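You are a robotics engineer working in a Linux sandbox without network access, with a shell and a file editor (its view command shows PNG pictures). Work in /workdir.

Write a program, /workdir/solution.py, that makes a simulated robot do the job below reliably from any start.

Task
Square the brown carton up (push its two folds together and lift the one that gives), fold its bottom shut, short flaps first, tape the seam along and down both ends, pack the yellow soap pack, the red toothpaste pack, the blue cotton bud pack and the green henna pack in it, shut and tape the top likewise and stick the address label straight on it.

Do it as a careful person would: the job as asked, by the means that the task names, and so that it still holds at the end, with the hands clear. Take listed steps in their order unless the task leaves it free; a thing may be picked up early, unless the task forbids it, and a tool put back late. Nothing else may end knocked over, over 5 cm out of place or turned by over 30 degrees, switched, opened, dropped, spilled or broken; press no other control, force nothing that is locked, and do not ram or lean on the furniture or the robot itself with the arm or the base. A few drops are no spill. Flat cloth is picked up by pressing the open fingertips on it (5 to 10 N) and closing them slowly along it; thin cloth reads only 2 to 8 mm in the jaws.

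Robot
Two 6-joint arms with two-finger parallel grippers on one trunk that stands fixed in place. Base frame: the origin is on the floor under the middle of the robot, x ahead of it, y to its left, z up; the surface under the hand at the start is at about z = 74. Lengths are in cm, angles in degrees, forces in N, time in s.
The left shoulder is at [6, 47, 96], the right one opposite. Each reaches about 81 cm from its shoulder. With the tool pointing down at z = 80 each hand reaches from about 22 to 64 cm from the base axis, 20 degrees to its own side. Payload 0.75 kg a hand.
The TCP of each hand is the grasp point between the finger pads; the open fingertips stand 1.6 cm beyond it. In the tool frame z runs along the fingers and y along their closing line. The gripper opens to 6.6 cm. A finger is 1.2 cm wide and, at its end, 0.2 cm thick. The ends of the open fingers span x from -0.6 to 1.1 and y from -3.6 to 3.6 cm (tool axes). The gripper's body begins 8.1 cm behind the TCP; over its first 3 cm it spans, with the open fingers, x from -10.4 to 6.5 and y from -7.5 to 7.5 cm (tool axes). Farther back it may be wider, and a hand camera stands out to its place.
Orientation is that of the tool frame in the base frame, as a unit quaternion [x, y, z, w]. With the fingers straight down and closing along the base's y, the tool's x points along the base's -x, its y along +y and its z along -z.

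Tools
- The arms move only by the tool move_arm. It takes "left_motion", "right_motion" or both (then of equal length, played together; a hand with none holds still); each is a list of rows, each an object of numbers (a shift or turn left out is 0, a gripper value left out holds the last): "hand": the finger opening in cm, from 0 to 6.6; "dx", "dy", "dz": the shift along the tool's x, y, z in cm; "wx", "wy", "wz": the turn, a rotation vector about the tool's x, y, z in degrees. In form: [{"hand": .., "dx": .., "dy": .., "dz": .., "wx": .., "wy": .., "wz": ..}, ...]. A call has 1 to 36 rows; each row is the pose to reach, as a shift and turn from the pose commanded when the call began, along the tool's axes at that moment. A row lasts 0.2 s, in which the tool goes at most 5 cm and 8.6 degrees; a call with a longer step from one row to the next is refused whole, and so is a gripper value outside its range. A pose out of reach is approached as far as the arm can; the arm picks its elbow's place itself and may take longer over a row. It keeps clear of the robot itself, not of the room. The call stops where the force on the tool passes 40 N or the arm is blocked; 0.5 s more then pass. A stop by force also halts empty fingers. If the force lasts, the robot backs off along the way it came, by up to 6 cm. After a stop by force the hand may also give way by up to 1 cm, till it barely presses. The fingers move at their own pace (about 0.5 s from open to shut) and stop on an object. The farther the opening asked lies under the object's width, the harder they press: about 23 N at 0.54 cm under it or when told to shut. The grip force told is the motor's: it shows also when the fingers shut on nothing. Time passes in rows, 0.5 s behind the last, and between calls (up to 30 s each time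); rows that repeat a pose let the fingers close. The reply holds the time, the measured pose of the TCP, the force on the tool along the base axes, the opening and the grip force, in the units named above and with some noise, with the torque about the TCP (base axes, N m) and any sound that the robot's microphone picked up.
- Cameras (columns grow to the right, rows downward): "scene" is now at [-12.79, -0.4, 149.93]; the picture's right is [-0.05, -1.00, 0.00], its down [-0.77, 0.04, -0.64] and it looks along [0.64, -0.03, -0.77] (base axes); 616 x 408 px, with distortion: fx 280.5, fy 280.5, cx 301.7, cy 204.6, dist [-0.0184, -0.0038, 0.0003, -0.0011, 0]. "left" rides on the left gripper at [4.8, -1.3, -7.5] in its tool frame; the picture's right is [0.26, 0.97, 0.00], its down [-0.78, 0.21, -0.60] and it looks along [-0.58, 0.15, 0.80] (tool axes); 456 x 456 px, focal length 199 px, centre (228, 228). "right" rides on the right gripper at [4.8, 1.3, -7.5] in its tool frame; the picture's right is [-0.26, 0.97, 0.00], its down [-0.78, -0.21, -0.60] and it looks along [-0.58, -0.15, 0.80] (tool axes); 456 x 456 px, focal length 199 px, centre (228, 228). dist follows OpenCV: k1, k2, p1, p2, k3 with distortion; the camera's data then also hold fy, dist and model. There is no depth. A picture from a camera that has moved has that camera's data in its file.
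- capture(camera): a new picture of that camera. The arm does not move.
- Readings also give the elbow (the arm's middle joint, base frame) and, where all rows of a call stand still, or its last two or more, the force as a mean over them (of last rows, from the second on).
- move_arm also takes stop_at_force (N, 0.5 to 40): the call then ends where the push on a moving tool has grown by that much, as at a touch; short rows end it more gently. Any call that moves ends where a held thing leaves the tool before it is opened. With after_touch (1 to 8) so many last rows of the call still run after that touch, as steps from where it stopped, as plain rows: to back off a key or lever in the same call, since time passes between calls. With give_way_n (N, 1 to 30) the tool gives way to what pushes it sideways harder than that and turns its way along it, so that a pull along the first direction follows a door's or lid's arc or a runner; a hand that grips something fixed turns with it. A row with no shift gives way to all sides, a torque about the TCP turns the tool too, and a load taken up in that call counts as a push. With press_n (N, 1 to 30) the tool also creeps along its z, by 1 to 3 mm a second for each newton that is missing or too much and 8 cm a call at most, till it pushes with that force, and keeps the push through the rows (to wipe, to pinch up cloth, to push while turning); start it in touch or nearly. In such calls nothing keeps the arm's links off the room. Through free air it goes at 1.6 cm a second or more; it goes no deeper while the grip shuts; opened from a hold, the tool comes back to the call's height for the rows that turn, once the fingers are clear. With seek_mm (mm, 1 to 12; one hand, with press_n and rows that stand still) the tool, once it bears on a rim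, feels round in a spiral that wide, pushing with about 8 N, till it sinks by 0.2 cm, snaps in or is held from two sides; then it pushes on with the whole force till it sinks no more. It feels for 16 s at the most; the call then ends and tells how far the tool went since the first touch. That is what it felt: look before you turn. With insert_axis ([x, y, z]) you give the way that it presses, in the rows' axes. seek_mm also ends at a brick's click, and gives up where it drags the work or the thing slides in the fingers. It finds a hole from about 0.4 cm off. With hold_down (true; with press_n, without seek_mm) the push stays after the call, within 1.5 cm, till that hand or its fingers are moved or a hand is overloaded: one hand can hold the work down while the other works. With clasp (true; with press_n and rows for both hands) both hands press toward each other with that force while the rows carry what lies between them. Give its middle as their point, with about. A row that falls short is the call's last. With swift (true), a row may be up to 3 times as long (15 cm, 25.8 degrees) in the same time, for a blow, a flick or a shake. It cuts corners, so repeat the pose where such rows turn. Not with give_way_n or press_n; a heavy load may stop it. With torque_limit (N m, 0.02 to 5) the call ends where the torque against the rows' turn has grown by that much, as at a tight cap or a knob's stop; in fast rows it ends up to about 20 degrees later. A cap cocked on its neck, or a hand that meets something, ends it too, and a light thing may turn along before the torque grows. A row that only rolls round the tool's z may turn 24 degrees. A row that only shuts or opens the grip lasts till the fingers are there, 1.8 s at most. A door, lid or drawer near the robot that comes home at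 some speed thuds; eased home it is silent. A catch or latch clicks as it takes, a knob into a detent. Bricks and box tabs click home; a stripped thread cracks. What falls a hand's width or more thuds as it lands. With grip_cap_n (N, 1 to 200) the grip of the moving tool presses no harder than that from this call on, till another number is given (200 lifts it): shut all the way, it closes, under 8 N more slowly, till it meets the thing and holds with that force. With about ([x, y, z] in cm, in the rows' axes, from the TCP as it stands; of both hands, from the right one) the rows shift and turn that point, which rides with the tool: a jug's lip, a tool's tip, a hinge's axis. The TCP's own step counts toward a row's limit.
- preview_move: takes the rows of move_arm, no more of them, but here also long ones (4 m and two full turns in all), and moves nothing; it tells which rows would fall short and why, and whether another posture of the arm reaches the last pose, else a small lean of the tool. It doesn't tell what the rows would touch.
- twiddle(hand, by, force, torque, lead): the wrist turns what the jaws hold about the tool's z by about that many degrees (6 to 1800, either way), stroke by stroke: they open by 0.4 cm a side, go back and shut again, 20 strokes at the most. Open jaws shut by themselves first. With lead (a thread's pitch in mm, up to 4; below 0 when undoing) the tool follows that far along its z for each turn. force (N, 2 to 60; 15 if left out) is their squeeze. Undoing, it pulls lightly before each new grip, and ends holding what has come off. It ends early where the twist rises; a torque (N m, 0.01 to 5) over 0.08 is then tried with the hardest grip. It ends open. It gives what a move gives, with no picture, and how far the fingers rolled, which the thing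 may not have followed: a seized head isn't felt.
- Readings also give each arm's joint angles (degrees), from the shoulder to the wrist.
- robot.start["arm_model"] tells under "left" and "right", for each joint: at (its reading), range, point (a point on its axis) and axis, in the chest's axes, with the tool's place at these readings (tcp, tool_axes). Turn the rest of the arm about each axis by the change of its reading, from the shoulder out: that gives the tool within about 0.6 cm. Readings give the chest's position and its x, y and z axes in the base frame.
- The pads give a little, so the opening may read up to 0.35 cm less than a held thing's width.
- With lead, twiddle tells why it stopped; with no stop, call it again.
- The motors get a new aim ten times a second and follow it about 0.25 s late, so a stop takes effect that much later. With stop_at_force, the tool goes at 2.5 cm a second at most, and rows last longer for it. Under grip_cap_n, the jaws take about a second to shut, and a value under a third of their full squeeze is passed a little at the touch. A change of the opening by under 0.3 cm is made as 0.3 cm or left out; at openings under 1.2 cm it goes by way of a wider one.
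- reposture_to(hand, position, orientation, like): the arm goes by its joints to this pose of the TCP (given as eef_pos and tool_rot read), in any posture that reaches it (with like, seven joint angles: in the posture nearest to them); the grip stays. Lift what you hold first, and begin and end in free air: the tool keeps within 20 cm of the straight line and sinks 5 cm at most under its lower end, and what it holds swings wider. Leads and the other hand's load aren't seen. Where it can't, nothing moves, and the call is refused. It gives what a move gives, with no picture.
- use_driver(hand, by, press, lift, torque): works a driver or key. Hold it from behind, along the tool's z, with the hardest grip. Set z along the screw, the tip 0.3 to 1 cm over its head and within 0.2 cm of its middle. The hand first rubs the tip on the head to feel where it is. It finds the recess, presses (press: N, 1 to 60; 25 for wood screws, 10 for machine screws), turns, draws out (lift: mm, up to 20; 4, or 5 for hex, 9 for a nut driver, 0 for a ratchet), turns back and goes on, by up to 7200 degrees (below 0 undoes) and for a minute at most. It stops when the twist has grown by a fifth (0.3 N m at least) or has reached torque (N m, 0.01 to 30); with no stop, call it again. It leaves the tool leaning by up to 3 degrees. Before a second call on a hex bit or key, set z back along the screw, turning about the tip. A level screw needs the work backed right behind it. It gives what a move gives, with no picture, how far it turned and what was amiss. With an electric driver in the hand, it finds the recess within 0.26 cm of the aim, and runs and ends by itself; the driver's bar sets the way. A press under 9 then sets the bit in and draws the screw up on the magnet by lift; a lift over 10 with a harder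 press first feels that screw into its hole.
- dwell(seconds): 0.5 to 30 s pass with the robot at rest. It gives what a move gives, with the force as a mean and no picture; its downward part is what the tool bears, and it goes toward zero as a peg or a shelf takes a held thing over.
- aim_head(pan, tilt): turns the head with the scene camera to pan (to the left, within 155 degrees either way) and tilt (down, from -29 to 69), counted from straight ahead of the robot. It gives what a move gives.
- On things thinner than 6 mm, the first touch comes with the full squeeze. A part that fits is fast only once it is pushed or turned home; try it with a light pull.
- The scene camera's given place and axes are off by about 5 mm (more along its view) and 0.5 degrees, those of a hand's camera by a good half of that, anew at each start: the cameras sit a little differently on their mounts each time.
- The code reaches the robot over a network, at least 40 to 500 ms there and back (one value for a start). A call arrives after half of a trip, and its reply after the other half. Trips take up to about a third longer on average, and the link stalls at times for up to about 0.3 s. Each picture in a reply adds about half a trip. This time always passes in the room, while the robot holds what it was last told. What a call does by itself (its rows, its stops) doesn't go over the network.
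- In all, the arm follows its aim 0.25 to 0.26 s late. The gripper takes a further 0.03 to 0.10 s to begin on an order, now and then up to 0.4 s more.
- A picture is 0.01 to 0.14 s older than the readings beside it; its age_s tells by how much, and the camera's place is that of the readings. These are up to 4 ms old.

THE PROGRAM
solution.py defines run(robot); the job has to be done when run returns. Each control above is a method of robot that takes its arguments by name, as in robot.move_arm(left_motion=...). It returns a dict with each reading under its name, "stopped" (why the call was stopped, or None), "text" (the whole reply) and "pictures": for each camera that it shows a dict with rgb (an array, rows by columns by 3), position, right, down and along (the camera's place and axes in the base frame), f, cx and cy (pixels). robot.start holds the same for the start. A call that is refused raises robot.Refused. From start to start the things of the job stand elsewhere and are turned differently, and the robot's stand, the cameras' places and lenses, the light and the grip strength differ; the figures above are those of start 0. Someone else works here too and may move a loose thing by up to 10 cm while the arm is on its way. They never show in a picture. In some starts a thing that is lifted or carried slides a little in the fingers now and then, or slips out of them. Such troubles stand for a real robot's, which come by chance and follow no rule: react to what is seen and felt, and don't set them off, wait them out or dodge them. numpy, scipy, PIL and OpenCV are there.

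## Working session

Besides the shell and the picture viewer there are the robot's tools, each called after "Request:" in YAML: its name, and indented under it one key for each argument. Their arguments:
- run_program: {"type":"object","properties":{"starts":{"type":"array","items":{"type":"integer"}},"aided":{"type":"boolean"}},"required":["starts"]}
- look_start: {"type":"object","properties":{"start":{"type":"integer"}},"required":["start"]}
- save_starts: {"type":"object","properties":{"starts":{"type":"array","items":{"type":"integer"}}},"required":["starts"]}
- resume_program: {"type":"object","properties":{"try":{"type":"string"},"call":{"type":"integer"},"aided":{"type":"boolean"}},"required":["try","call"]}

Start 0 reads:
t: 0.0
left_eef_pos: [38.03, 23.18, 104.81]
left_tool_rot: [0.001, 1.0, 0.005, -0.006]
left_force: [0.1, -0.4, -0.4]
left_wrist_torque: [-0.03, -0.06, 0.01]
left_opening: 6.6
left_finger_force: 0.0
left_joint angles: [36.6, 8.3, 0.0, 81.8, 0.0, 90.9, 36.5]
left_elbow: [14.22, 40.89, 124.79]
right_eef_pos: [28.47, -4.38, 107.55]
right_tool_rot: [-0.003, 1.0, -0.008, -0.004]
right_force: [0.5, 0.8, 0.0]
right_wrist_torque: [0.05, 0.01, -0.02]
right_opening: 6.6
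right_finger_force: 0.2
right_joint angles: [62.2, 28.7, 0.0, 45.7, 0.1, 106.6, 61.8]
right_elbow: [15.21, -29.6, 119.51]
chest position: [-0.02, 0.01, 95.99]
chest axes: [[1.0, 0.0, 0.0], [0.0, 1.0, 0.0], [0.0, 0.0, 1.0]]
head pan, tilt: [-2.9, 50.1]
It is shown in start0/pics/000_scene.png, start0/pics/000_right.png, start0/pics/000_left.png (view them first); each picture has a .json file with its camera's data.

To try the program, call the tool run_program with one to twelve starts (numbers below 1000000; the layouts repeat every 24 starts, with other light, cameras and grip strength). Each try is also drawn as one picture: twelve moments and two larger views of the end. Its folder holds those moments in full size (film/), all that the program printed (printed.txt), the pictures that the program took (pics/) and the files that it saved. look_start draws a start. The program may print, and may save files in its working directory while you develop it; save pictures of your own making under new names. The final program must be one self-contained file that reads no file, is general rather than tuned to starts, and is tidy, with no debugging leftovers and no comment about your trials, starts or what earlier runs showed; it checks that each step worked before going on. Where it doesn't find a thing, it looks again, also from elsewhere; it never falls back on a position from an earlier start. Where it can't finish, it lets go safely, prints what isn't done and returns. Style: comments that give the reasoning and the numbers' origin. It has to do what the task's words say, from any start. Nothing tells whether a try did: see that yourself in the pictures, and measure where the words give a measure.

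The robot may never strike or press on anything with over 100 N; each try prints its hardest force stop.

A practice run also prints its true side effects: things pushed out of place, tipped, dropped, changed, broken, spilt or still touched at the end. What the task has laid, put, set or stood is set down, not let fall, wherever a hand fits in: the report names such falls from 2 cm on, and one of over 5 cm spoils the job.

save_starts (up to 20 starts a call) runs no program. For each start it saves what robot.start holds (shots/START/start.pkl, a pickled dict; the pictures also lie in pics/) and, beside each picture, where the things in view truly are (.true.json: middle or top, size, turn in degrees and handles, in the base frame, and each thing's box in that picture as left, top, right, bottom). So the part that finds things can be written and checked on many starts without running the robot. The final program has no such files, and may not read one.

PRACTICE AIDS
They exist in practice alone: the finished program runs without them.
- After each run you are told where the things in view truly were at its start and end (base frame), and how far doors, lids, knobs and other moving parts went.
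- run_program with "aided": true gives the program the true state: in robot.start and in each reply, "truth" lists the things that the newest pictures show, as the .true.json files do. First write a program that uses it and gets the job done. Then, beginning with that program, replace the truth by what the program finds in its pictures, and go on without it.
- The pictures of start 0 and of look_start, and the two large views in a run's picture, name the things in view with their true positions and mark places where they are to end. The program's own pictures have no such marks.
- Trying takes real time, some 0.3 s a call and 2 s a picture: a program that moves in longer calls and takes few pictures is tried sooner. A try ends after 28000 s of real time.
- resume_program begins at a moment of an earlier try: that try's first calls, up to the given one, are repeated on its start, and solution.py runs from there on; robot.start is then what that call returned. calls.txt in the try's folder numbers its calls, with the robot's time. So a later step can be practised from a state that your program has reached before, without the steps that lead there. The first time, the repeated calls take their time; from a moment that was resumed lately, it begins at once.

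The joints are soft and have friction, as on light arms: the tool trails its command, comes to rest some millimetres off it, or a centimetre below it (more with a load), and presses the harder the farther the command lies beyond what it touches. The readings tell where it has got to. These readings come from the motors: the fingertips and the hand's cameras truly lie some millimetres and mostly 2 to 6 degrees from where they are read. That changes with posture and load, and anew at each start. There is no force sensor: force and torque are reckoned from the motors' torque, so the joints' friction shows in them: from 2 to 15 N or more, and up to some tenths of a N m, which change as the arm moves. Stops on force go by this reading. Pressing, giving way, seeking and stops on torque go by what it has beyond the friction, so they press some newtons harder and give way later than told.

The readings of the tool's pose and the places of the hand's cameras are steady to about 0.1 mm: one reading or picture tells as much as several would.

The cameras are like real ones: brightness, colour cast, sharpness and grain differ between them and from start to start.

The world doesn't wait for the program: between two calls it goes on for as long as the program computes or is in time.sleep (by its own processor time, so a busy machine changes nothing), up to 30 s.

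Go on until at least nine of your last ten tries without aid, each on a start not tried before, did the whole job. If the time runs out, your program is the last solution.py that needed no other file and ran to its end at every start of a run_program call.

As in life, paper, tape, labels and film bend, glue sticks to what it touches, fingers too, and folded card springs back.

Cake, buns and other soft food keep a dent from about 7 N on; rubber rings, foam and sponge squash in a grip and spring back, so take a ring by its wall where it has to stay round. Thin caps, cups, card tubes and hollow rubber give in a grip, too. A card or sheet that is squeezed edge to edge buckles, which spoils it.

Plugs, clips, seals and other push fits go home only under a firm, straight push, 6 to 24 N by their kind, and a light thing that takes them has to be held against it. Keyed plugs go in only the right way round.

```bash
cd /workdir; ls -laR . | head -50; nproc; free -g; python3 -c "import cv2, numpy, scipy; print(cv2.__version__, numpy.__version__, scipy.__version__)"; cat start0/pics/*.json
```

```text
.:
total 16
drwxr-xr-x  4 agent agent 4096 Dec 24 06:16 .
drwxr-xr-x 22 root  root  4096 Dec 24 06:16 ..
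drwxr-xr-x  2 agent agent 4096 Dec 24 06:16 pics
drwxr-xr-x  3 agent agent 4096 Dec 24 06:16 start0

./pics:
total 8
drwxr-xr-x 2 agent agent 4096 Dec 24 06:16 .
drwxr-xr-x 4 agent agent 4096 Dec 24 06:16 ..

./start0:
total 12
drwxr-xr-x 3 agent agent 4096 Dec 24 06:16 .
drwxr-xr-x 4 agent agent 4096 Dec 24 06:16 ..
drwxr-xr-x 2 agent agent 4096 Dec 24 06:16 pics

./start0/pics:
total 956
drwxr-xr-x 2 agent agent   4096 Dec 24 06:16 .
drwxr-xr-x 3 agent agent   4096 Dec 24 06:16 ..
-rw-r--r-- 1 agent agent    194 Jan  1  1970 000_left.json
-rw-r--r-- 1 agent agent 317440 Jan  1  1970 000_left.png
-rw-r--r-- 1 agent agent    195 Jan  1  1970 000_right.json
-rw-r--r-- 1 agent agent 300970 Jan  1  1970 000_right.png
-rw-r--r-- 1 agent agent    277 Jan  1  1970 000_scene.json
-rw-r--r-- 1 agent agent 335019 Jan  1  1970 000_scene.png
2
               total        used        free      shared  buff/cache   available
Mem:               3           0           3           0           0           3
Swap:              0           0           0
4.12.0 2.3.5 1.16.1
{"position": [33.31, 21.92, 112.37], "right": [-0.2533, 0.9673, 0.015], "down": [0.7833, 0.196, 0.5899], "along": [0.5676, 0.1611, -0.8073], "f": 199.2, "cx": 228.0, "cy": 228.0, "age_s": 0.046}{"position": [23.68, -2.98, 115.09], "right": [0.2515, 0.9678, -0.015], "down": [0.7814, -0.1938, 0.5931], "along": [0.571, -0.1609, -0.805], "f": 199.2, "cx": 228.0, "cy": 228.0, "age_s": 0.052}{"position": [-12.79, -0.4, 149.93], "right": [-0.0507, -0.9987, 0.0], "down": [-0.7658, 0.0389, -0.6419], "along": [0.6411, -0.0325, -0.7668], "f": 280.5, "cx": 301.7, "cy": 204.6, "fy": 280.5, "dist": [-0.0184, -0.0038, 0.0003, -0.0011, 0], "model": "radial", "age_s": 0.051}
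```

View /workdir/start0/pics/000_scene.png

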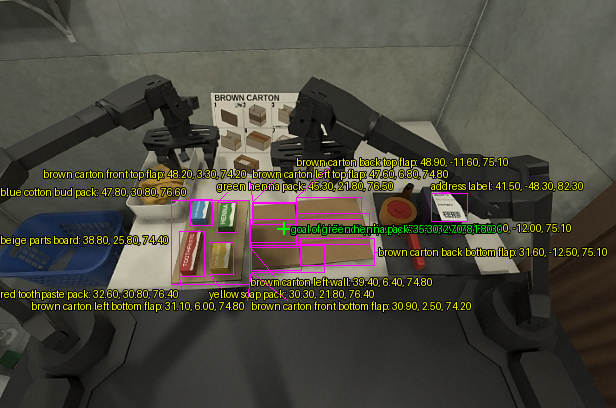

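View /workdir/start0/pics/000_left.png

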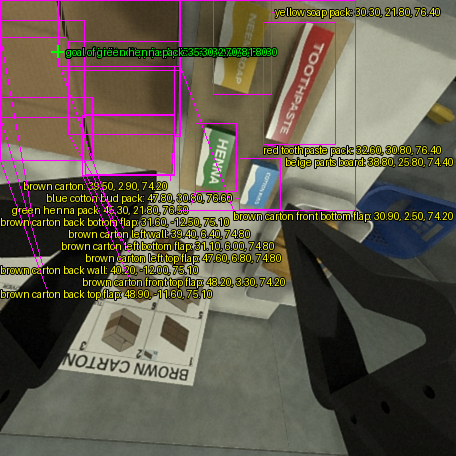

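View /workdir/start0/pics/000_right.png

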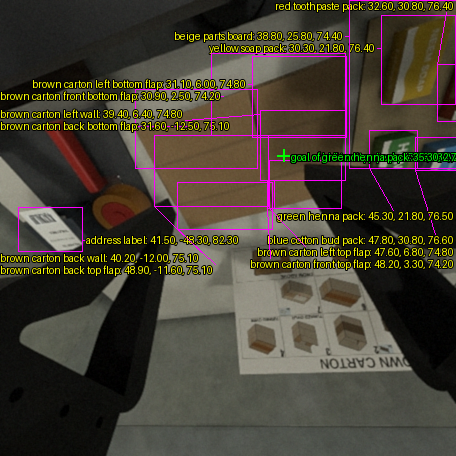

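Request:
save_starts:
  starts: [0,1,2,3,4,5,6,7,8,9,10,11,12,13,14,15,16,17,18,19]

```text
shots/0: start.pkl, pics/000_scene.true.json, pics/000_right.true.json, pics/000_left.true.json
shots/1: start.pkl, pics/000_scene.true.json, pics/000_right.true.json, pics/000_left.true.json
shots/2: start.pkl, pics/000_scene.true.json, pics/000_right.true.json, pics/000_left.true.json
shots/3: start.pkl, pics/000_scene.true.json, pics/000_right.true.json, pics/000_left.true.json
shots/4: start.pkl, pics/000_scene.true.json, pics/000_right.true.json, pics/000_left.true.json
shots/5: start.pkl, pics/000_scene.true.json, pics/000_right.true.json, pics/000_left.true.json
shots/6: start.pkl, pics/000_scene.true.json, pics/000_right.true.json, pics/000_left.true.json
shots/7: start.pkl, pics/000_scene.true.json, pics/000_right.true.json, pics/000_left.true.json
shots/8: start.pkl, pics/000_scene.true.json, pics/000_right.true.json, pics/000_left.true.json
shots/9: start.pkl, pics/000_scene.true.json, pics/000_right.true.json, pics/000_left.true.json
shots/10: start.pkl, pics/000_scene.true.json, pics/000_right.true.json, pics/000_left.true.json
shots/11: start.pkl, pics/000_scene.true.json, pics/000_right.true.json, pics/000_left.true.json
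shots/12: start.pkl, pics/000_scene.true.json, pics/000_right.true.json, pics/000_left.true.json
shots/13: start.pkl, pics/000_scene.true.json, pics/000_right.true.json, pics/000_left.true.json
shots/14: start.pkl, pics/000_scene.true.json, pics/000_right.true.json, pics/000_left.true.json
shots/15: start.pkl, pics/000_scene.true.json, pics/000_right.true.json, pics/000_left.true.json
shots/16: start.pkl, pics/000_scene.true.json, pics/000_right.true.json, pics/000_left.true.json
shots/17: start.pkl, pics/000_scene.true.json, pics/000_right.true.json, pics/000_left.true.json
shots/18: start.pkl, pics/000_scene.true.json, pics/000_right.true.json, pics/000_left.true.json
shots/19: start.pkl, pics/000_scene.true.json, pics/000_right.true.json, pics/000_left.true.json
```

Request:
look_start:
  start: 1

```text
t: 0.0
left_eef_pos: [39.37, 24.63, 100.13]
left_tool_rot: [0.002, 1.0, 0.005, -0.006]
left_force: [1.0, 0.1, -0.4]
left_wrist_torque: [-0.07, 0.02, -0.04]
left_opening: 6.59
left_finger_force: 0.1
left_joint angles: [33.9, 9.6, 0.0, 89.1, -0.1, 82.3, 33.7]
left_elbow: [15.0, 40.92, 124.62]
right_eef_pos: [28.48, -4.31, 104.7]
right_tool_rot: [-0.003, 1.0, -0.006, -0.004]
right_force: [-0.4, -1.2, -1.1]
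right_wrist_torque: [0.06, -0.01, 0.0]
right_opening: 6.59
right_finger_force: 0.0
right_joint angles: [62.2, 27.0, 0.0, 54.2, 0.1, 99.8, 61.8]
right_elbow: [14.8, -30.3, 120.0]
chest position: [-0.01, 0.02, 95.99]
chest axes: [[1.0, 0.0, 0.0], [0.0, 1.0, 0.0], [0.0, 0.0, 1.0]]
head pan, tilt: [-8.7, 44.6]
pictures: runs/002_start1/pics/000_scene.png, runs/002_start1/pics/000_right.png, runs/002_start1/pics/000_left.png
```

```bash
cd /workdir; ls shots/0 shots/0/pics; python3 -c "
import json,pickle
d=json.load(open('shots/0/pics/000_scene.true.json'))
print(type(d))
for x in (d if isinstance(d,list) else d.items()): print(x)
s=pickle.load(open('shots/0/start.pkl','rb'))
for k,v in s.items():
    if k!='pictures': print(k,v)
    else:
        for c in v: print(c,{a:(b if a!='rgb' else b.shape) for a,b in v[c].items()})
"
```

```text
shots/0:
pics
start.pkl

shots/0/pics:
000_left.json
000_left.png
000_left.true.json
000_right.json
000_right.png
000_right.true.json
000_scene.json
000_scene.png
000_scene.true.json
<class 'dict'>
('time_s', 0.0)
('things', [{'name': 'brown carton', 'centre': [39.5, 2.9, 74.2], 'size': [22.0, 9.6, 0.4], 'yaw': -87.0, 'tilt': 0, 'foot_top_z': [74.0, 74.3]}, {'name': 'yellow soap pack', 'centre': [30.3, 21.8, 76.4], 'size': [8.5, 5.2, 3.2], 'yaw': 0.0, 'tilt': 0, 'foot_top_z': [74.8, 78.0], 'box': [209, 242, 233, 274]}, {'name': 'brown carton inside', 'top': [35.3, 2.7, 81.8], 'size': [20.8, 13.8], 'yaw': -87.0}, {'name': 'red toothpaste pack', 'centre': [32.6, 30.8, 76.4], 'size': [13.5, 3.8, 3.2], 'yaw': 0.0, 'tilt': 0, 'foot_top_z': [74.8, 78.0], 'box': [179, 231, 204, 276]}, {'name': 'blue cotton bud pack', 'centre': [47.8, 30.8, 76.6], 'size': [8.0, 5.0, 3.6], 'yaw': 0.0, 'tilt': 0, 'foot_top_z': [74.8, 78.4], 'box': [190, 199, 212, 225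]}, {'name': 'green henna pack', 'centre': [45.3, 21.8, 76.5], 'size': [10.0, 5.0, 3.4], 'yaw': 0.0, 'tilt': 0, 'foot_top_z': [74.8, 78.2], 'box': [217, 202, 237, 232]}, {'name': 'address label', 'centre': [41.5, -48.3, 82.3], 'size': [7.6, 11.4, 0.0], 'yaw': -94.0, 'tilt': 0, 'foot_top_z': [82.2, 82.4], 'box': [431, 193, 467, 221]}, {'name': 'beige parts board', 'centre': [38.8, 25.8, 74.4], 'size': [20.0, 30.0, 0.8], 'yaw': -90.0, 'tilt': 0, 'foot_top_z': [74.0, 74.8], 'box': [171, 200, 249, 284]}, {'name': 'brown carton back bottom flap', 'centre': [31.6, -12.5, 75.1], 'handles': [[28.8, -16.2, 75.1]], 'moves': 'turns', 'axis': [0.05, -1.0, 0.0], 'pivot': [35.4, -12.3, 75.1], 'now': 0.0, 'shut_open': [90.0, 0.0], 'box': [300, 238, 374, 265]}, {'name': 'brown carton left wall', 'centre': [39.4, 6.4, 74.8], 'moves': 'turns', 'axis': [-1.0, -0.05, 0.0], 'pivot': [39.7, -1.1, 74.9], 'now': 2.0, 'shut_open': [90.0, 0.0], 'box': [250, 219, 299, 247]}, {'name': 'brown carton front bottom flap', 'centre': [30.9, 2.5, 74.2], 'handles': [[27.8, 5.9, 74.2]], 'moves': 'turns', 'axis': [-0.05, 1.0, 0.0], 'pivot': [34.7, 2.7, 74.2], 'now': 0.0, 'shut_open': [90.0, 0.0], 'box': [251, 245, 324, 272]}, {'name': 'brown carton left bottom flap', 'centre': [31.1, 6.0, 74.8], 'handles': [[28.3, 3.5, 74.9]], 'moves': 'turns', 'axis': [0.05, -1.0, 0.03], 'pivot': [34.9, 6.2, 74.8], 'now': 0.0, 'shut_open': [90.0, 0.0], 'box': [251, 242, 301, 270]}, {'name': 'brown carton left top flap', 'centre': [47.6, 6.8, 74.8], 'handles': [[50.6, 7.0, 74.8]], 'moves': 'turns', 'axis': [-0.05, 1.0, -0.03], 'pivot': [43.8, 6.6, 74.8], 'now': 0.0, 'shut_open': [90.0, 0.0], 'box': [252, 202, 296, 224]}, {'name': 'brown carton back wall', 'centre': [40.2, -12.0, 75.1], 'moves': 'turns', 'axis': [-1.0, -0.05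, 0.0], 'pivot': [40.8, -23.0, 74.9], 'now': 178.0, 'shut_open': [90.0, 0.0], 'box': [296, 213, 369, 244]}, {'name': 'brown carton front top flap', 'centre': [48.2, 3.3, 74.2], 'handles': [[51.1, 3.5, 74.2]], 'moves': 'turns', 'axis': [0.05, -1.0, 0.0], 'pivot': [44.3, 3.2, 74.2], 'now': 0.0, 'shut_open': [90.0, 0.0], 'box': [253, 203, 297, 219]}, {'name': 'brown carton back top flap', 'centre': [48.9, -11.6, 75.1], 'handles': [[51.8, -11.5, 75.1]], 'moves': 'turns', 'axis': [-0.05, 1.0, 0.0], 'pivot': [45.0, -11.8, 75.1], 'now': 0.0, 'shut_open': [90.0, 0.0], 'box': [296, 197, 361, 219]}])
stopped None
text t: 0.0
left_eef_pos: [38.03, 23.18, 104.81]
left_tool_rot: [0.001, 1.0, 0.005, -0.006]
left_force: [0.1, -0.4, -0.4]
left_wrist_torque: [-0.03, -0.06, 0.01]
left_opening: 6.6
left_finger_force: 0.0
left_joint angles: [36.6, 8.3, 0.0, 81.8, 0.0, 90.9, 36.5]
left_elbow: [14.22, 40.89, 124.79]
right_eef_pos: [28.47, -4.38, 107.55]
right_tool_rot: [-0.003, 1.0, -0.008, -0.004]
right_force: [0.5, 0.8, 0.0]
right_wrist_torque: [0.05, 0.01, -0.02]
right_opening: 6.6
right_finger_force: 0.2
right_joint angles: [62.2, 28.7, 0.0, 45.7, 0.1, 106.6, 61.8]
right_elbow: [15.21, -29.6, 119.51]
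chest position: [-0.02, 0.01, 95.99]
chest axes: [[1.0, 0.0, 0.0], [0.0, 1.0, 0.0], [0.0, 0.0, 1.0]]
head pan, tilt: [-2.9, 50.1]
t 0.0
left_eef_pos [38.03, 23.18, 104.81]
left_tool_rot [0.001, 1.0, 0.005, -0.006]
left_force [0.1, -0.4, -0.4]
left_wrist_torque [-0.03, -0.06, 0.01]
left_opening 6.6
left_finger_force 0.0
left_joint angles [36.6, 8.3, 0.0, 81.8, 0.0, 90.9, 36.5]
left_elbow [14.22, 40.89, 124.79]
right_eef_pos [28.47, -4.38, 107.55]
right_tool_rot [-0.003, 1.0, -0.008, -0.004]
right_force [0.5, 0.8, 0.0]
right_wrist_torque [0.05, 0.01, -0.02]
right_opening 6.6
right_finger_force 0.2
right_joint angles [62.2, 28.7, 0.0, 45.7, 0.1, 106.6, 61.8]
right_elbow [15.21, -29.6, 119.51]
chest position [-0.02, 0.01, 95.99]
chest axes [[1.0, 0.0, 0.0], [0.0, 1.0, 0.0], [0.0, 0.0, 1.0]]
head pan, tilt [-2.9, 50.1]
scene {'position': array([-12.79,  -0.4 , 149.93]), 'right': array([-0.0507, -0.9987,  0.    ]), 'down': array([-0.7658,  0.0389, -0.6419]), 'along': array([ 0.6411, -0.0325, -0.7668]), 'f': 280.5, 'cx': 301.7, 'cy': 204.6, 'fy': 280.5, 'dist': array([-0.0184, -0.0038,  0.0003, -0.0011,  0.    ]), 'model': 'radial', 'age_s': 0.051, 'rgb': (408, 616, 3)}
right {'position': array([ 23.68,  -2.98, 115.09]), 'right': array([ 0.2515,  0.9678, -0.015 ]), 'down': array([ 0.7814, -0.1938,  0.5931]), 'along': array([ 0.571 , -0.1609, -0.805 ]), 'f': 199.2, 'cx': 228.0, 'cy': 228.0, 'age_s': 0.052, 'rgb': (456, 456, 3)}
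left {'position': array([ 33.31,  21.92, 112.37]), 'right': array([-0.2533,  0.9673,  0.015 ]), 'down': array([0.7833, 0.196 , 0.5899]), 'along': array([ 0.5676,  0.1611, -0.8073]), 'f': 199.2, 'cx': 228.0, 'cy': 228.0, 'age_s': 0.046, 'rgb': (456, 456, 3)}
arm_model {'left': {'at': [36.65, 8.32, 0.0, 81.76, -0.03, 90.88, 36.47], 'range': [[-175.0, 175.0], [-104.0, 70.0], [0.0, 0.0], [2.0, 178.0], [-175.0, 175.0], [-105.0, 126.0], [-175.0, 175.0]], 'point': [[6.0, 47.0, -4.8], [6.0, 47.0, 0.0], [6.0, 47.0, 0.0], [14.21, 40.89, 28.82], [30.26, 28.95, 28.8], [38.28, 22.98, 28.78], [38.14, 23.09, 18.31]], 'axis': [[0.0, 0.0, -1.0], [0.5969, 0.8023, 0.0], [0.0, 0.0, 0.0], [0.5969, 0.8023, 0.0], [-0.8023, 0.5969, 0.0013], [0.5969, 0.8023, 0.0006], [0.013, -0.0104, 0.9999]], 'slides': [False, False, False, False, False, False, False], 'tcp': [38.03, 23.19, 8.81], 'tool_axes': [[-0.9999, 0.0022, 0.0122], [0.0024, 0.9999, 0.0104], [-0.0122, 0.0104, -0.9999]]}, 'right': {'at': [62.18, 28.71, 0.0, 45.68, 0.06, 106.65, 61.85], 'range': [[-175.0, 175.0], [-104.0, 70.0], [0.0, 0.0], [2.0, 178.0], [-175.0, 175.0], [-105.0, 126.0], [-175.0, 175.0]], 'point': [[6.0, -47.0, -4.81], [6.0, -47.0, 0.0], [6.0, -47.0, 0.0], [15.16, -29.64, 23.45], [24.15, -12.6, 28.83], [28.65, -4.08, 31.52], [28.55, -4.25, 21.05]], 'axis': [[0.0, 0.0, 1.0], [-0.8844, 0.4667, 0.0], [0.0, 0.0, 0.0], [-0.8844, 0.4667, 0.0], [0.4495, 0.8518, 0.2691], [-0.8845, 0.4665, 0.0009], [-0.0093, -0.0156, -0.9998]], 'slides': [False, False, False, False, False, False, False], 'tcp': [28.47, -4.39, 11.55], 'tool_axes': [[-1.0, -0.0052, 0.0086], [-0.0053, 0.9999, -0.0155], [-0.0085, -0.0156, -0.9998]]}}
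```

```bash
cd /workdir; mkdir -p v; python3 -c "
from PIL import Image
im=Image.open('shots/0/pics/000_scene.png').crop((110,80,530,310)); im.resize((im.width*4,im.height*4),Image.LANCZOS).save('v/a.png')
ims=[Image.open(f'shots/{i}/pics/000_scene.png') for i in range(12)]
W=Image.new('RGB',(616*3,408*4))
for i,m in enumerate(ims): W.paste(m,(i%3*616,i//3*408))
W.save('v/b.png')
"
```

```text
(no output)
```

View /workdir/v/a.png

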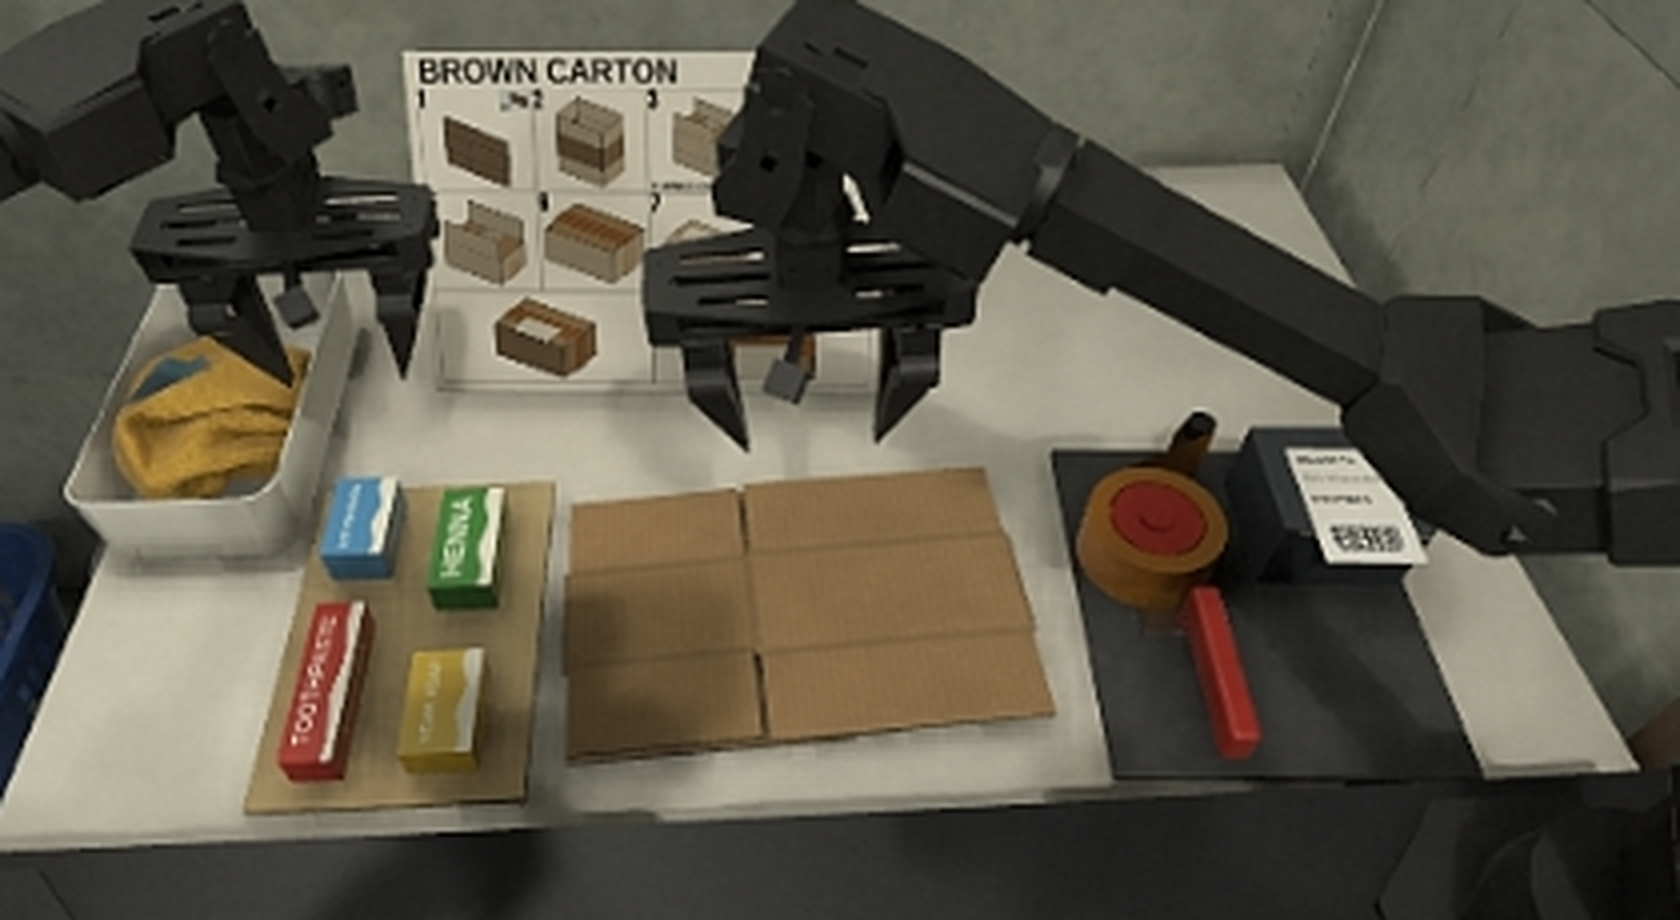

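View /workdir/v/b.png

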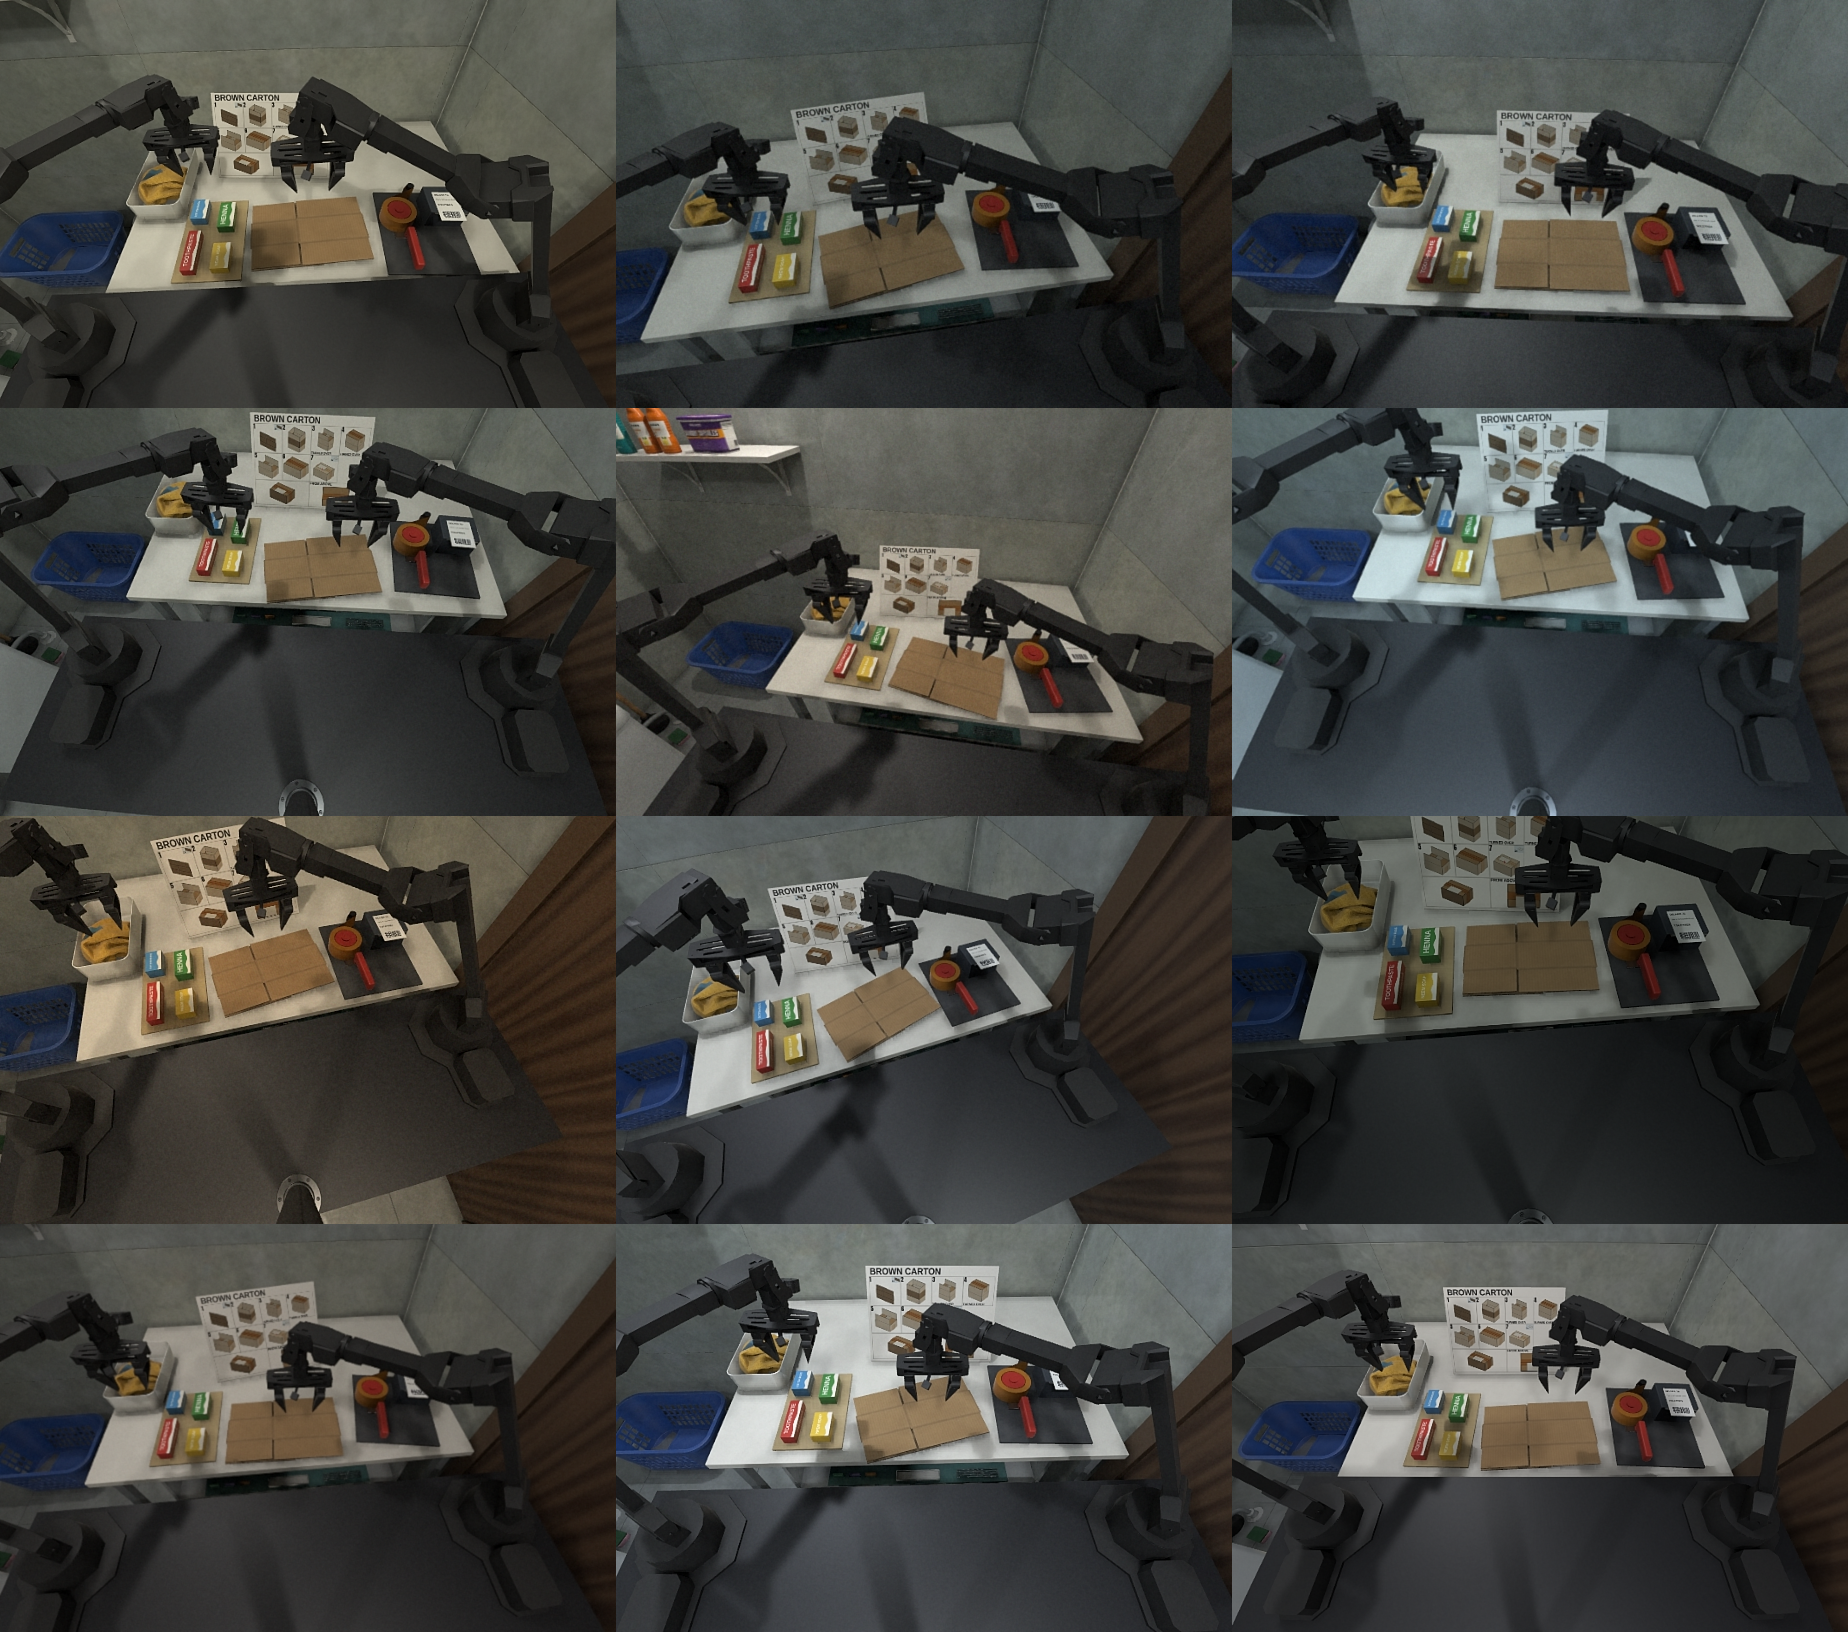

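```bash
cd /workdir; python3 -c "
import json,pickle
for i in range(20):
    T={}
    for c in ['left','right','scene']:
        for x in json.load(open(f'shots/{i}/pics/000_{c}.true.json'))['things']: T[x['name']]=x
    s=pickle.load(open(f'shots/{i}/start.pkl','rb'))
    o=[]
    for n in ['brown carton','beige parts board','address label','red toothpaste pack','yellow soap pack']:
        if n in T: o.append(str(T[n]['centre'])+' '+str(T[n]['yaw']))
        else: o.append('-')
    print(i,' | '.join(o), T['brown carton']['size'], s['pictures']['scene']['position'],s['pictures']['scene']['f'], s['pictures']['left']['f'])
    names=set(T) if i==0 else names|set(T)
print(names)
for x in json.load(open('shots/0/pics/000_scene.true.json')).keys(): print(x)
"
```

```text
0 [39.5, 2.9, 74.2] -87.0 | [38.8, 25.8, 74.4] -90.0 | [41.5, -48.3, 82.3] -94.0 | [32.6, 30.8, 76.4] 0.0 | [30.3, 21.8, 76.4] 0.0 [22.0, 9.6, 0.4] [-12.79  -0.4  149.93] 280.5 199.2
1 [45.1, 6.3, 74.2] -80.0 | [51.4, 30.1, 74.4] -90.0 | [53.6, -48.1, 82.3] -96.0 | [45.2, 35.1, 76.4] 0.0 | [42.9, 26.1, 76.4] 0.0 [22.0, 9.6, 0.4] [-12.37  -1.27 150.72] 334.8 199.2
2 [42.7, 1.5, 74.2] -90.0 | [43.8, 25.8, 74.4] -90.0 | [47.3, -48.0, 82.3] -90.0 | [37.6, 30.8, 76.4] 0.0 | [35.3, 21.8, 76.4] 0.0 [22.0, 9.6, 0.4] [-12.4    0.26 150.52] 313.0 199.2
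3 [43.7, 5.0, 74.2] -81.0 | [51.6, 30.1, 74.4] -90.0 | [55.0, -48.0, 82.3] -93.0 | [45.4, 35.1, 76.4] 0.0 | [43.1, 26.2, 76.4] 0.0 [22.0, 9.6, 0.4] [-14.03   0.39 148.49] 275.6 199.2Traceback (most recent call last):
  File "<string>", line 12, in <module>
    print(i,' | '.join(o), T['brown carton']['size'], s['pictures']['scene']['position'],s['pictures']['scene']['f'], s['pictures']['left']['f'])
                           ~^^^^^^^^^^^^^^^^
KeyError: 'brown carton'
```

```bash
cd /workdir; python3 -c "
import json,pickle
names=set()
for i in range(20):
    T={}
    for c in ['left','right','scene']:
        for x in json.load(open(f'shots/{i}/pics/000_{c}.true.json'))['things']: T[x['name']]=x
    s=pickle.load(open(f'shots/{i}/start.pkl','rb'))
    o=[]
    for n in ['brown carton left wall','beige parts board','address label','red toothpaste pack']:
        if n in T: o.append(str(T[n].get('pivot',T[n]['centre']))+' '+str(T[n].get('yaw',T[n].get('axis'))))
        else: o.append('-')
    print(i,' | '.join(o), round(s['pictures']['scene']['f']), s['pictures']['scene']['dist'][:2],s['pictures']['left']['f'])
    names|=set(T)
print(names)
"
```

```text
0 [39.7, -1.1, 74.9] [-1.0, -0.05, 0.0] | [38.8, 25.8, 74.4] -90.0 | [41.5, -48.3, 82.3] -94.0 | [32.6, 30.8, 76.4] 0.0 280 [-0.0184 -0.0038] 199.2
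1 [45.8, 2.4, 74.9] [-0.99, -0.17, 0.0] | [51.4, 30.1, 74.4] -90.0 | [53.6, -48.1, 82.3] -96.0 | [45.2, 35.1, 76.4] 0.0 335 [-0.0184 -0.0038] 199.2
2 [42.7, -2.5, 74.9] [-1.0, 0.0, 0.0] | [43.8, 25.8, 74.4] -90.0 | [47.3, -48.0, 82.3] -90.0 | [37.6, 30.8, 76.4] 0.0 313 [-0.0184 -0.0038] 199.2
3 [44.3, 1.1, 74.9] [-0.99, -0.16, 0.0] | [51.6, 30.1, 74.4] -90.0 | [55.0, -48.0, 82.3] -93.0 | [45.4, 35.1, 76.4] 0.0 276 [-0.0184 -0.0038] 199.2
4 [46.3, 1.2, 74.9] [-0.98, 0.2, 0.0] | [50.1, 29.8, 74.4] -92.0 | [56.2, -45.8, 82.3] -82.0 | [44.0, 35.0, 76.4] -2.0 261 [-0.0184 -0.0038] 199.2
5 [46.8, 1.8, 74.9] [-0.97, -0.24, 0.0] | [51.3, 30.0, 74.4] -90.0 | [55.3, -46.7, 82.3] -85.0 | [45.1, 35.1, 76.4] 0.0 292 [-0.0184 -0.0038] 199.2
6 [43.2, -1.8, 74.9] [-0.99, -0.13, 0.0] | [43.8, 25.8, 74.4] -90.0 | [46.1, -46.7, 82.3] -90.0 | [37.6, 30.8, 76.4] 0.0 274 [-0.0184 -0.0038] 199.2
7 [42.4, -3.3, 74.9] [-0.96, -0.28, 0.0] | [43.8, 25.8, 74.4] -90.0 | [48.2, -48.1, 82.3] -88.0 | [37.6, 30.8, 76.4] 0.0 263 [-0.0184 -0.0038] 199.2
8 [45.8, -2.0, 74.9] [-1.0, 0.05, 0.0] | [43.8, 25.8, 74.4] -90.0 | [46.4, -48.4, 82.3] -90.0 | [37.6, 30.8, 76.4] 0.0 331 [-0.0184 -0.0038] 199.2
9 [44.7, 2.8, 74.9] [-1.0, 0.03, 0.0] | [48.8, 30.8, 74.4] -90.0 | [52.7, -47.1, 82.3] -99.0 | [42.6, 35.8, 76.4] 0.0 280 [-0.0184 -0.0038] 199.2
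10 [44.6, 2.2, 74.9] [-0.97, -0.25, 0.0] | [48.8, 30.8, 74.4] -90.0 | [53.3, -45.7, 82.3] -92.0 | [42.6, 35.8, 76.4] 0.0 310 [-0.0184 -0.0038] 199.2
11 [37.2, 1.7, 74.9] [-1.0, -0.05, 0.0] | [40.1, 29.3, 74.4] -91.0 | [44.4, -47.0, 82.3] -92.0 | [34.0, 34.4, 76.4] -1.0 274 [-0.0184 -0.0038] 199.2
12 [40.1, -3.1, 74.9] [-0.89, -0.45, 0.0] | [43.8, 25.8, 74.4] -90.0 | [47.4, -50.4, 82.3] -86.0 | [37.6, 30.8, 76.4] 0.0 337 [-0.0184 -0.0038] 199.2
13 [41.7, 1.4, 74.9] [-0.99, -0.11, 0.0] | [38.2, 29.7, 74.4] -88.0 | [48.9, -46.7, 82.3] -76.0 | [31.8, 34.5, 76.4] 2.0 271 [-0.0184 -0.0038] 199.2
14 [48.8, 2.9, 74.9] [-1.0, -0.04, 0.0] | [50.1, 30.3, 74.4] -92.0 | [54.8, -47.4, 82.3] -83.0 | [44.0, 35.5, 76.4] -2.0 270 [-0.0184 -0.0038] 199.2
15 [40.8, -2.9, 74.9] [-0.99, 0.15, 0.0] | [43.8, 25.8, 74.4] -90.0 | [47.2, -48.6, 82.3] -95.0 | [37.6, 30.8, 76.4] 0.0 268 [-0.0184 -0.0038] 199.2
16 [48.1, 0.2, 74.9] [-0.99, 0.17, 0.0] | [46.1, 36.2, 74.4] -4.0 | [57.4, -49.4, 82.3] -93.0 | [40.7, 30.4, 76.4] 86.0 282 [-0.0184 -0.0038] 199.2
17 [36.5, 2.1, 74.9] [-0.99, 0.12, 0.0] | [38.8, 30.8, 74.4] -90.0 | [43.9, -46.1, 82.3] -94.0 | [32.6, 35.8, 76.4] 0.0 339 [-0.0184 -0.0038] 199.2
18 [46.8, 1.7, 74.9] [-0.98, 0.18, 0.0] | [51.1, 29.6, 74.4] -89.0 | [55.3, -45.7, 82.3] -83.0 | [44.8, 34.5, 76.4] 1.0 296 [-0.0184 -0.0038] 199.2
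19 [47.7, -2.5, 74.9] [-1.0, 0.0, 0.0] | - | [52.3, -48.0, 82.3] -90.0 | [42.6, 30.8, 76.4] 0.0 319 [-0.0184 -0.0038] 199.2
{'brown carton', 'brown carton left bottom flap', 'brown carton front top flap', 'brown carton left top flap', 'beige parts board', 'green henna pack', 'brown carton back wall', 'brown carton back top flap', 'brown carton front bottom flap', 'white wash tub', 'yellow t-shirt', 'brown carton left wall', 'brown carton inside', 'red tape gun', 'yellow soap pack', 'brown carton back bottom flap', 'address label', 'blue cotton bud pack', 'red toothpaste pack'}
```

```bash
cd /workdir; cat > solution.py <<'E'
import numpy as np
from scipy.spatial.transform import Rotation as Rot
import inspect
def run(robot):
    print([a for a in dir(robot) if not a.startswith('_')])
    r=robot.move_arm(left_motion=[{'dz':-2}],right_motion=[{'dz':-2}])
    print({k:(v if k not in('pictures','text','truth') else type(v)) for k,v in r.items()})
    print(r['pictures'].keys())
    print(robot.preview_move(left_motion=[{'dz':-2},{'dz':100}])['text'])
    r=robot.aim_head(pan=0,tilt=45); print(r['pictures'].keys())
    r=robot.capture(camera='scene'); print(r.keys(), r['t'])
E
```

```text
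(no output)
```

Request:
run_program:
  starts: [0]
  aided: true

```text
start 0: the program crashed; ended at 4 s after 4 calls; force stops 0; side effects: none; picture: runs/003_start0/film.png
truly, at the start (base frame, cm): brown carton middle [39.5, 2.9, 74.2], turned -87.0 degrees; yellow soap pack middle [30.3, 21.8, 76.4], turned 0.0 degrees; brown carton inside top [35.3, 2.7, 81.8], turned -87.0 degrees; red toothpaste pack middle [32.6, 30.8, 76.4], turned 0.0 degrees; blue cotton bud pack middle [47.8, 30.8, 76.6], turned 0.0 degrees; green henna pack middle [45.3, 21.8, 76.5], turned 0.0 degrees; address label middle [41.5, -48.3, 82.3], turned -94.0 degrees; beige parts board middle [38.8, 25.8, 74.4], turned -90.0 degrees; brown carton back bottom flap middle [31.6, -12.5, 75.1], turned to 0.0 degrees (shut 90.0, open 0.0); brown carton left wall middle [39.4, 6.4, 74.8], turned to 2.0 degrees (shut 90.0, open 0.0); brown carton front bottom flap middle [30.9, 2.5, 74.2], turned to 0.0 degrees (shut 90.0, open 0.0); brown carton left bottom flap middle [31.1, 6.0, 74.8], turned to 0.0 degrees (shut 90.0, open 0.0); brown carton left top flap middle [47.6, 6.8, 74.8], turned to 0.0 degrees (shut 90.0, open 0.0); brown carton back wall middle [40.2, -12.0, 75.1], turned to 178.0 degrees (shut 90.0, open 0.0); brown carton front top flap middle [48.2, 3.3, 74.2], turned to 0.0 degrees (shut 90.0, open 0.0); brown carton back top flap middle [48.9, -11.6, 75.1], turned to 0.0 degrees (shut 90.0, open 0.0)
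truly, at the end (base frame, cm): brown carton middle [39.5, 2.9, 74.2], turned -87.0 degrees; yellow soap pack middle [30.3, 21.8, 76.4], turned 0.0 degrees; brown carton inside top [35.3, 2.7, 81.8], turned -87.0 degrees; red toothpaste pack middle [32.6, 30.8, 76.4], turned 0.0 degrees; blue cotton bud pack middle [47.8, 30.8, 76.6], turned 0.0 degrees; green henna pack middle [45.3, 21.8, 76.5], turned 0.0 degrees; address label middle [41.5, -48.3, 82.3], turned -94.0 degrees; beige parts board middle [38.8, 25.8, 74.4], turned -90.0 degrees; brown carton left wall middle [39.4, 6.4, 74.8], turned to 2.0 degrees (shut 90.0, open 0.0); brown carton back bottom flap middle [31.6, -12.5, 75.1], turned to 0.0 degrees (shut 90.0, open 0.0); brown carton left bottom flap middle [31.1, 6.0, 74.8], turned to 0.0 degrees (shut 90.0, open 0.0); brown carton front bottom flap middle [30.9, 2.5, 74.2], turned to 0.0 degrees (shut 90.0, open 0.0); brown carton left top flap middle [47.6, 6.8, 74.8], turned to 0.0 degrees (shut 90.0, open 0.0); brown carton back wall middle [40.2, -12.0, 75.1], turned to 178.0 degrees (shut 90.0, open 0.0); brown carton front top flap middle [48.2, 3.3, 74.2], turned to 0.0 degrees (shut 90.0, open 0.0); brown carton back top flap middle [48.9, -11.6, 75.1], turned to 0.0 degrees (shut 90.0, open 0.0)
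truly, parts that move: brown carton back bottom flap turns from 90 (shut) to 0 (open) degrees: 0 at the start, 0 to 0 on the way, 0 at the end; brown carton left wall turns from 90 (shut) to 0 (open) degrees: 2 at the start, 2 to 2 on the way, 2 at the end; brown carton front bottom flap turns from 90 (shut) to 0 (open) degrees: 0 at the start, 0 to 0 on the way, 0 at the end; brown carton left bottom flap turns from 90 (shut) to 0 (open) degrees: 0 at the start, 0 to 0 on the way, 0 at the end; brown carton left top flap turns from 90 (shut) to 0 (open) degrees: 0 at the start, 0 to 0 on the way, 0 at the end; brown carton back wall turns from 90 (shut) to 0 (open) degrees: 178 at the start, 178 to 178 on the way, 178 at the end; brown carton front top flap turns from 90 (shut) to 0 (open) degrees: 0 at the start, 0 to 0 on the way, 0 at the end; brown carton back top flap turns from 90 (shut) to 0 (open) degrees: 0 at the start, 0 to 0 on the way, 0 at the end
['Refused', 'start']
{'stopped': None, 'text': <class 'str'>, 't': 1.5, 'left_eef_pos': [37.91, 23.27, 106.47], 'left_tool_rot': [0.001, 1.0, 0.007, -0.008], 'left_force': [-4.8, 3.8, -6.7], 'left_wrist_torque': [-0.27, -0.21, 0.01], 'left_opening': 6.6, 'left_finger_force': 0.0, 'left_joint angles': [36.6, 8.4, 0.0, 78.6, 0.0, 94.3, 36.5], 'left_elbow': [14.22, 40.89, 124.79], 'right_eef_pos': [28.43, -4.48, 109.82], 'right_tool_rot': [-0.003, 1.0, -0.007, -0.003], 'right_force': [-10.1, -20.2, -12.1], 'right_wrist_torque': [0.28, -0.13, 0.01], 'right_opening': 6.6, 'right_finger_force': 0.0, 'right_joint angles': [62.2, 30.9, 0.0, 37.4, 0.0, 112.6, 61.8], 'right_elbow': [15.59, -28.89, 118.7], "left joints allow a turn about the tool's z of": [210.0, -130.0], "right joints allow a turn about the tool's z of":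 [110.0, -230.0], 'chest position': [-0.02, 0.01, 95.99], 'chest axes': [[1.0, 0.0, 0.0], [0.0, 1.0, 0.0], [0.0, 0.0, 1.0]], 'head pan, tilt': [-2.9, 50.1], 'truth': <class 'list'>, 'pictures': <class 'dict'>}
dict_keys([])
left hand would fall short: row 2 (row 2: joint 2 at its end (1 is at the shoulder); short by 44.9 cm and 0.0 degrees; no clear posture reaches the last pose from here)
dict_keys([])
Traceback (most recent call last):
  File "solution.py", line 11, in run
    r=robot.capture(camera='scene'); print(r.keys(), r['t'])
                                                     ~^^^^^
KeyError: 't'
```

```bash
cd /workdir; python3 -c "
import json,pickle
for i in range(20):
    T={}
    for c in ['left','right','scene']:
        for x in json.load(open(f'shots/{i}/pics/000_{c}.true.json'))['things']: T[x['name']]=x
    for n in ['red tape gun','white wash tub']:
        if n in T: print(i,T[n])
"; ls runs/003_start0 runs/003_start0/*; cat runs/003_start0/calls.txt; python3 -c "
from PIL import Image
ims=[Image.open(f'shots/{i}/pics/000_scene.png') for i in (12,13,16,19)]
W=Image.new('RGB',(616*2,408*2))
for i,m in enumerate(ims): W.paste(m,(i%2*616,i//2*408))
W.save('v/b.png')
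"
```

```text
3 {'name': 'red tape gun', 'centre': [52.1, -34.0, 77.7], 'size': [30.7, 12.5, 5.8], 'yaw': -3.0, 'tilt': 0, 'foot_top_z': [74.8, 80.6], 'handles': [[42.7, -35.3, 77.7]], 'box': [392, 103, 431, 180]}
4 {'name': 'red tape gun', 'centre': [50.7, -32.6, 77.7], 'size': [30.7, 12.5, 5.8], 'yaw': 8.0, 'tilt': 0, 'foot_top_z': [74.8, 80.6], 'handles': [[41.7, -35.6, 77.7]], 'box': [398, 221, 448, 300]}
7 {'name': 'red tape gun', 'centre': [44.1, -34.4, 77.7], 'size': [30.7, 12.5, 5.8], 'yaw': 2.0, 'tilt': 0, 'foot_top_z': [74.8, 80.6], 'handles': [[34.8, -36.5, 77.7]], 'box': [314, 129, 362, 199]}
8 {'name': 'white wash tub', 'centre': [66.8, 45.0, 78.0], 'size': [17.0, 30.0, 8.0], 'yaw': -90.0, 'tilt': 0, 'foot_top_z': [74.0, 82.0], 'box': [76, 43, 159, 136]}
runs/003_start0/calls.txt
runs/003_start0/film.png
runs/003_start0/printed.txt
runs/003_start0/solution.py

runs/003_start0:
calls.txt
film
film.png
pics
printed.txt
solution.py

runs/003_start0/film:
00_0s.png
01_0s.png
02_0s.png
03_4s.png
04_4s.png
05_4s.png
06_4s.png
07_4s.png
08_4s.png
09_4s.png
10_4s.png
11_4s.png

runs/003_start0/pics:
000_left.json
000_left.png
000_right.json
000_right.png
000_scene.json
000_scene.png
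004_scene.json
004_scene.png
1 1.5 s move_arm
2 2.0 s preview_move
3 3.5 s aim_head
4 4.0 s capture
```

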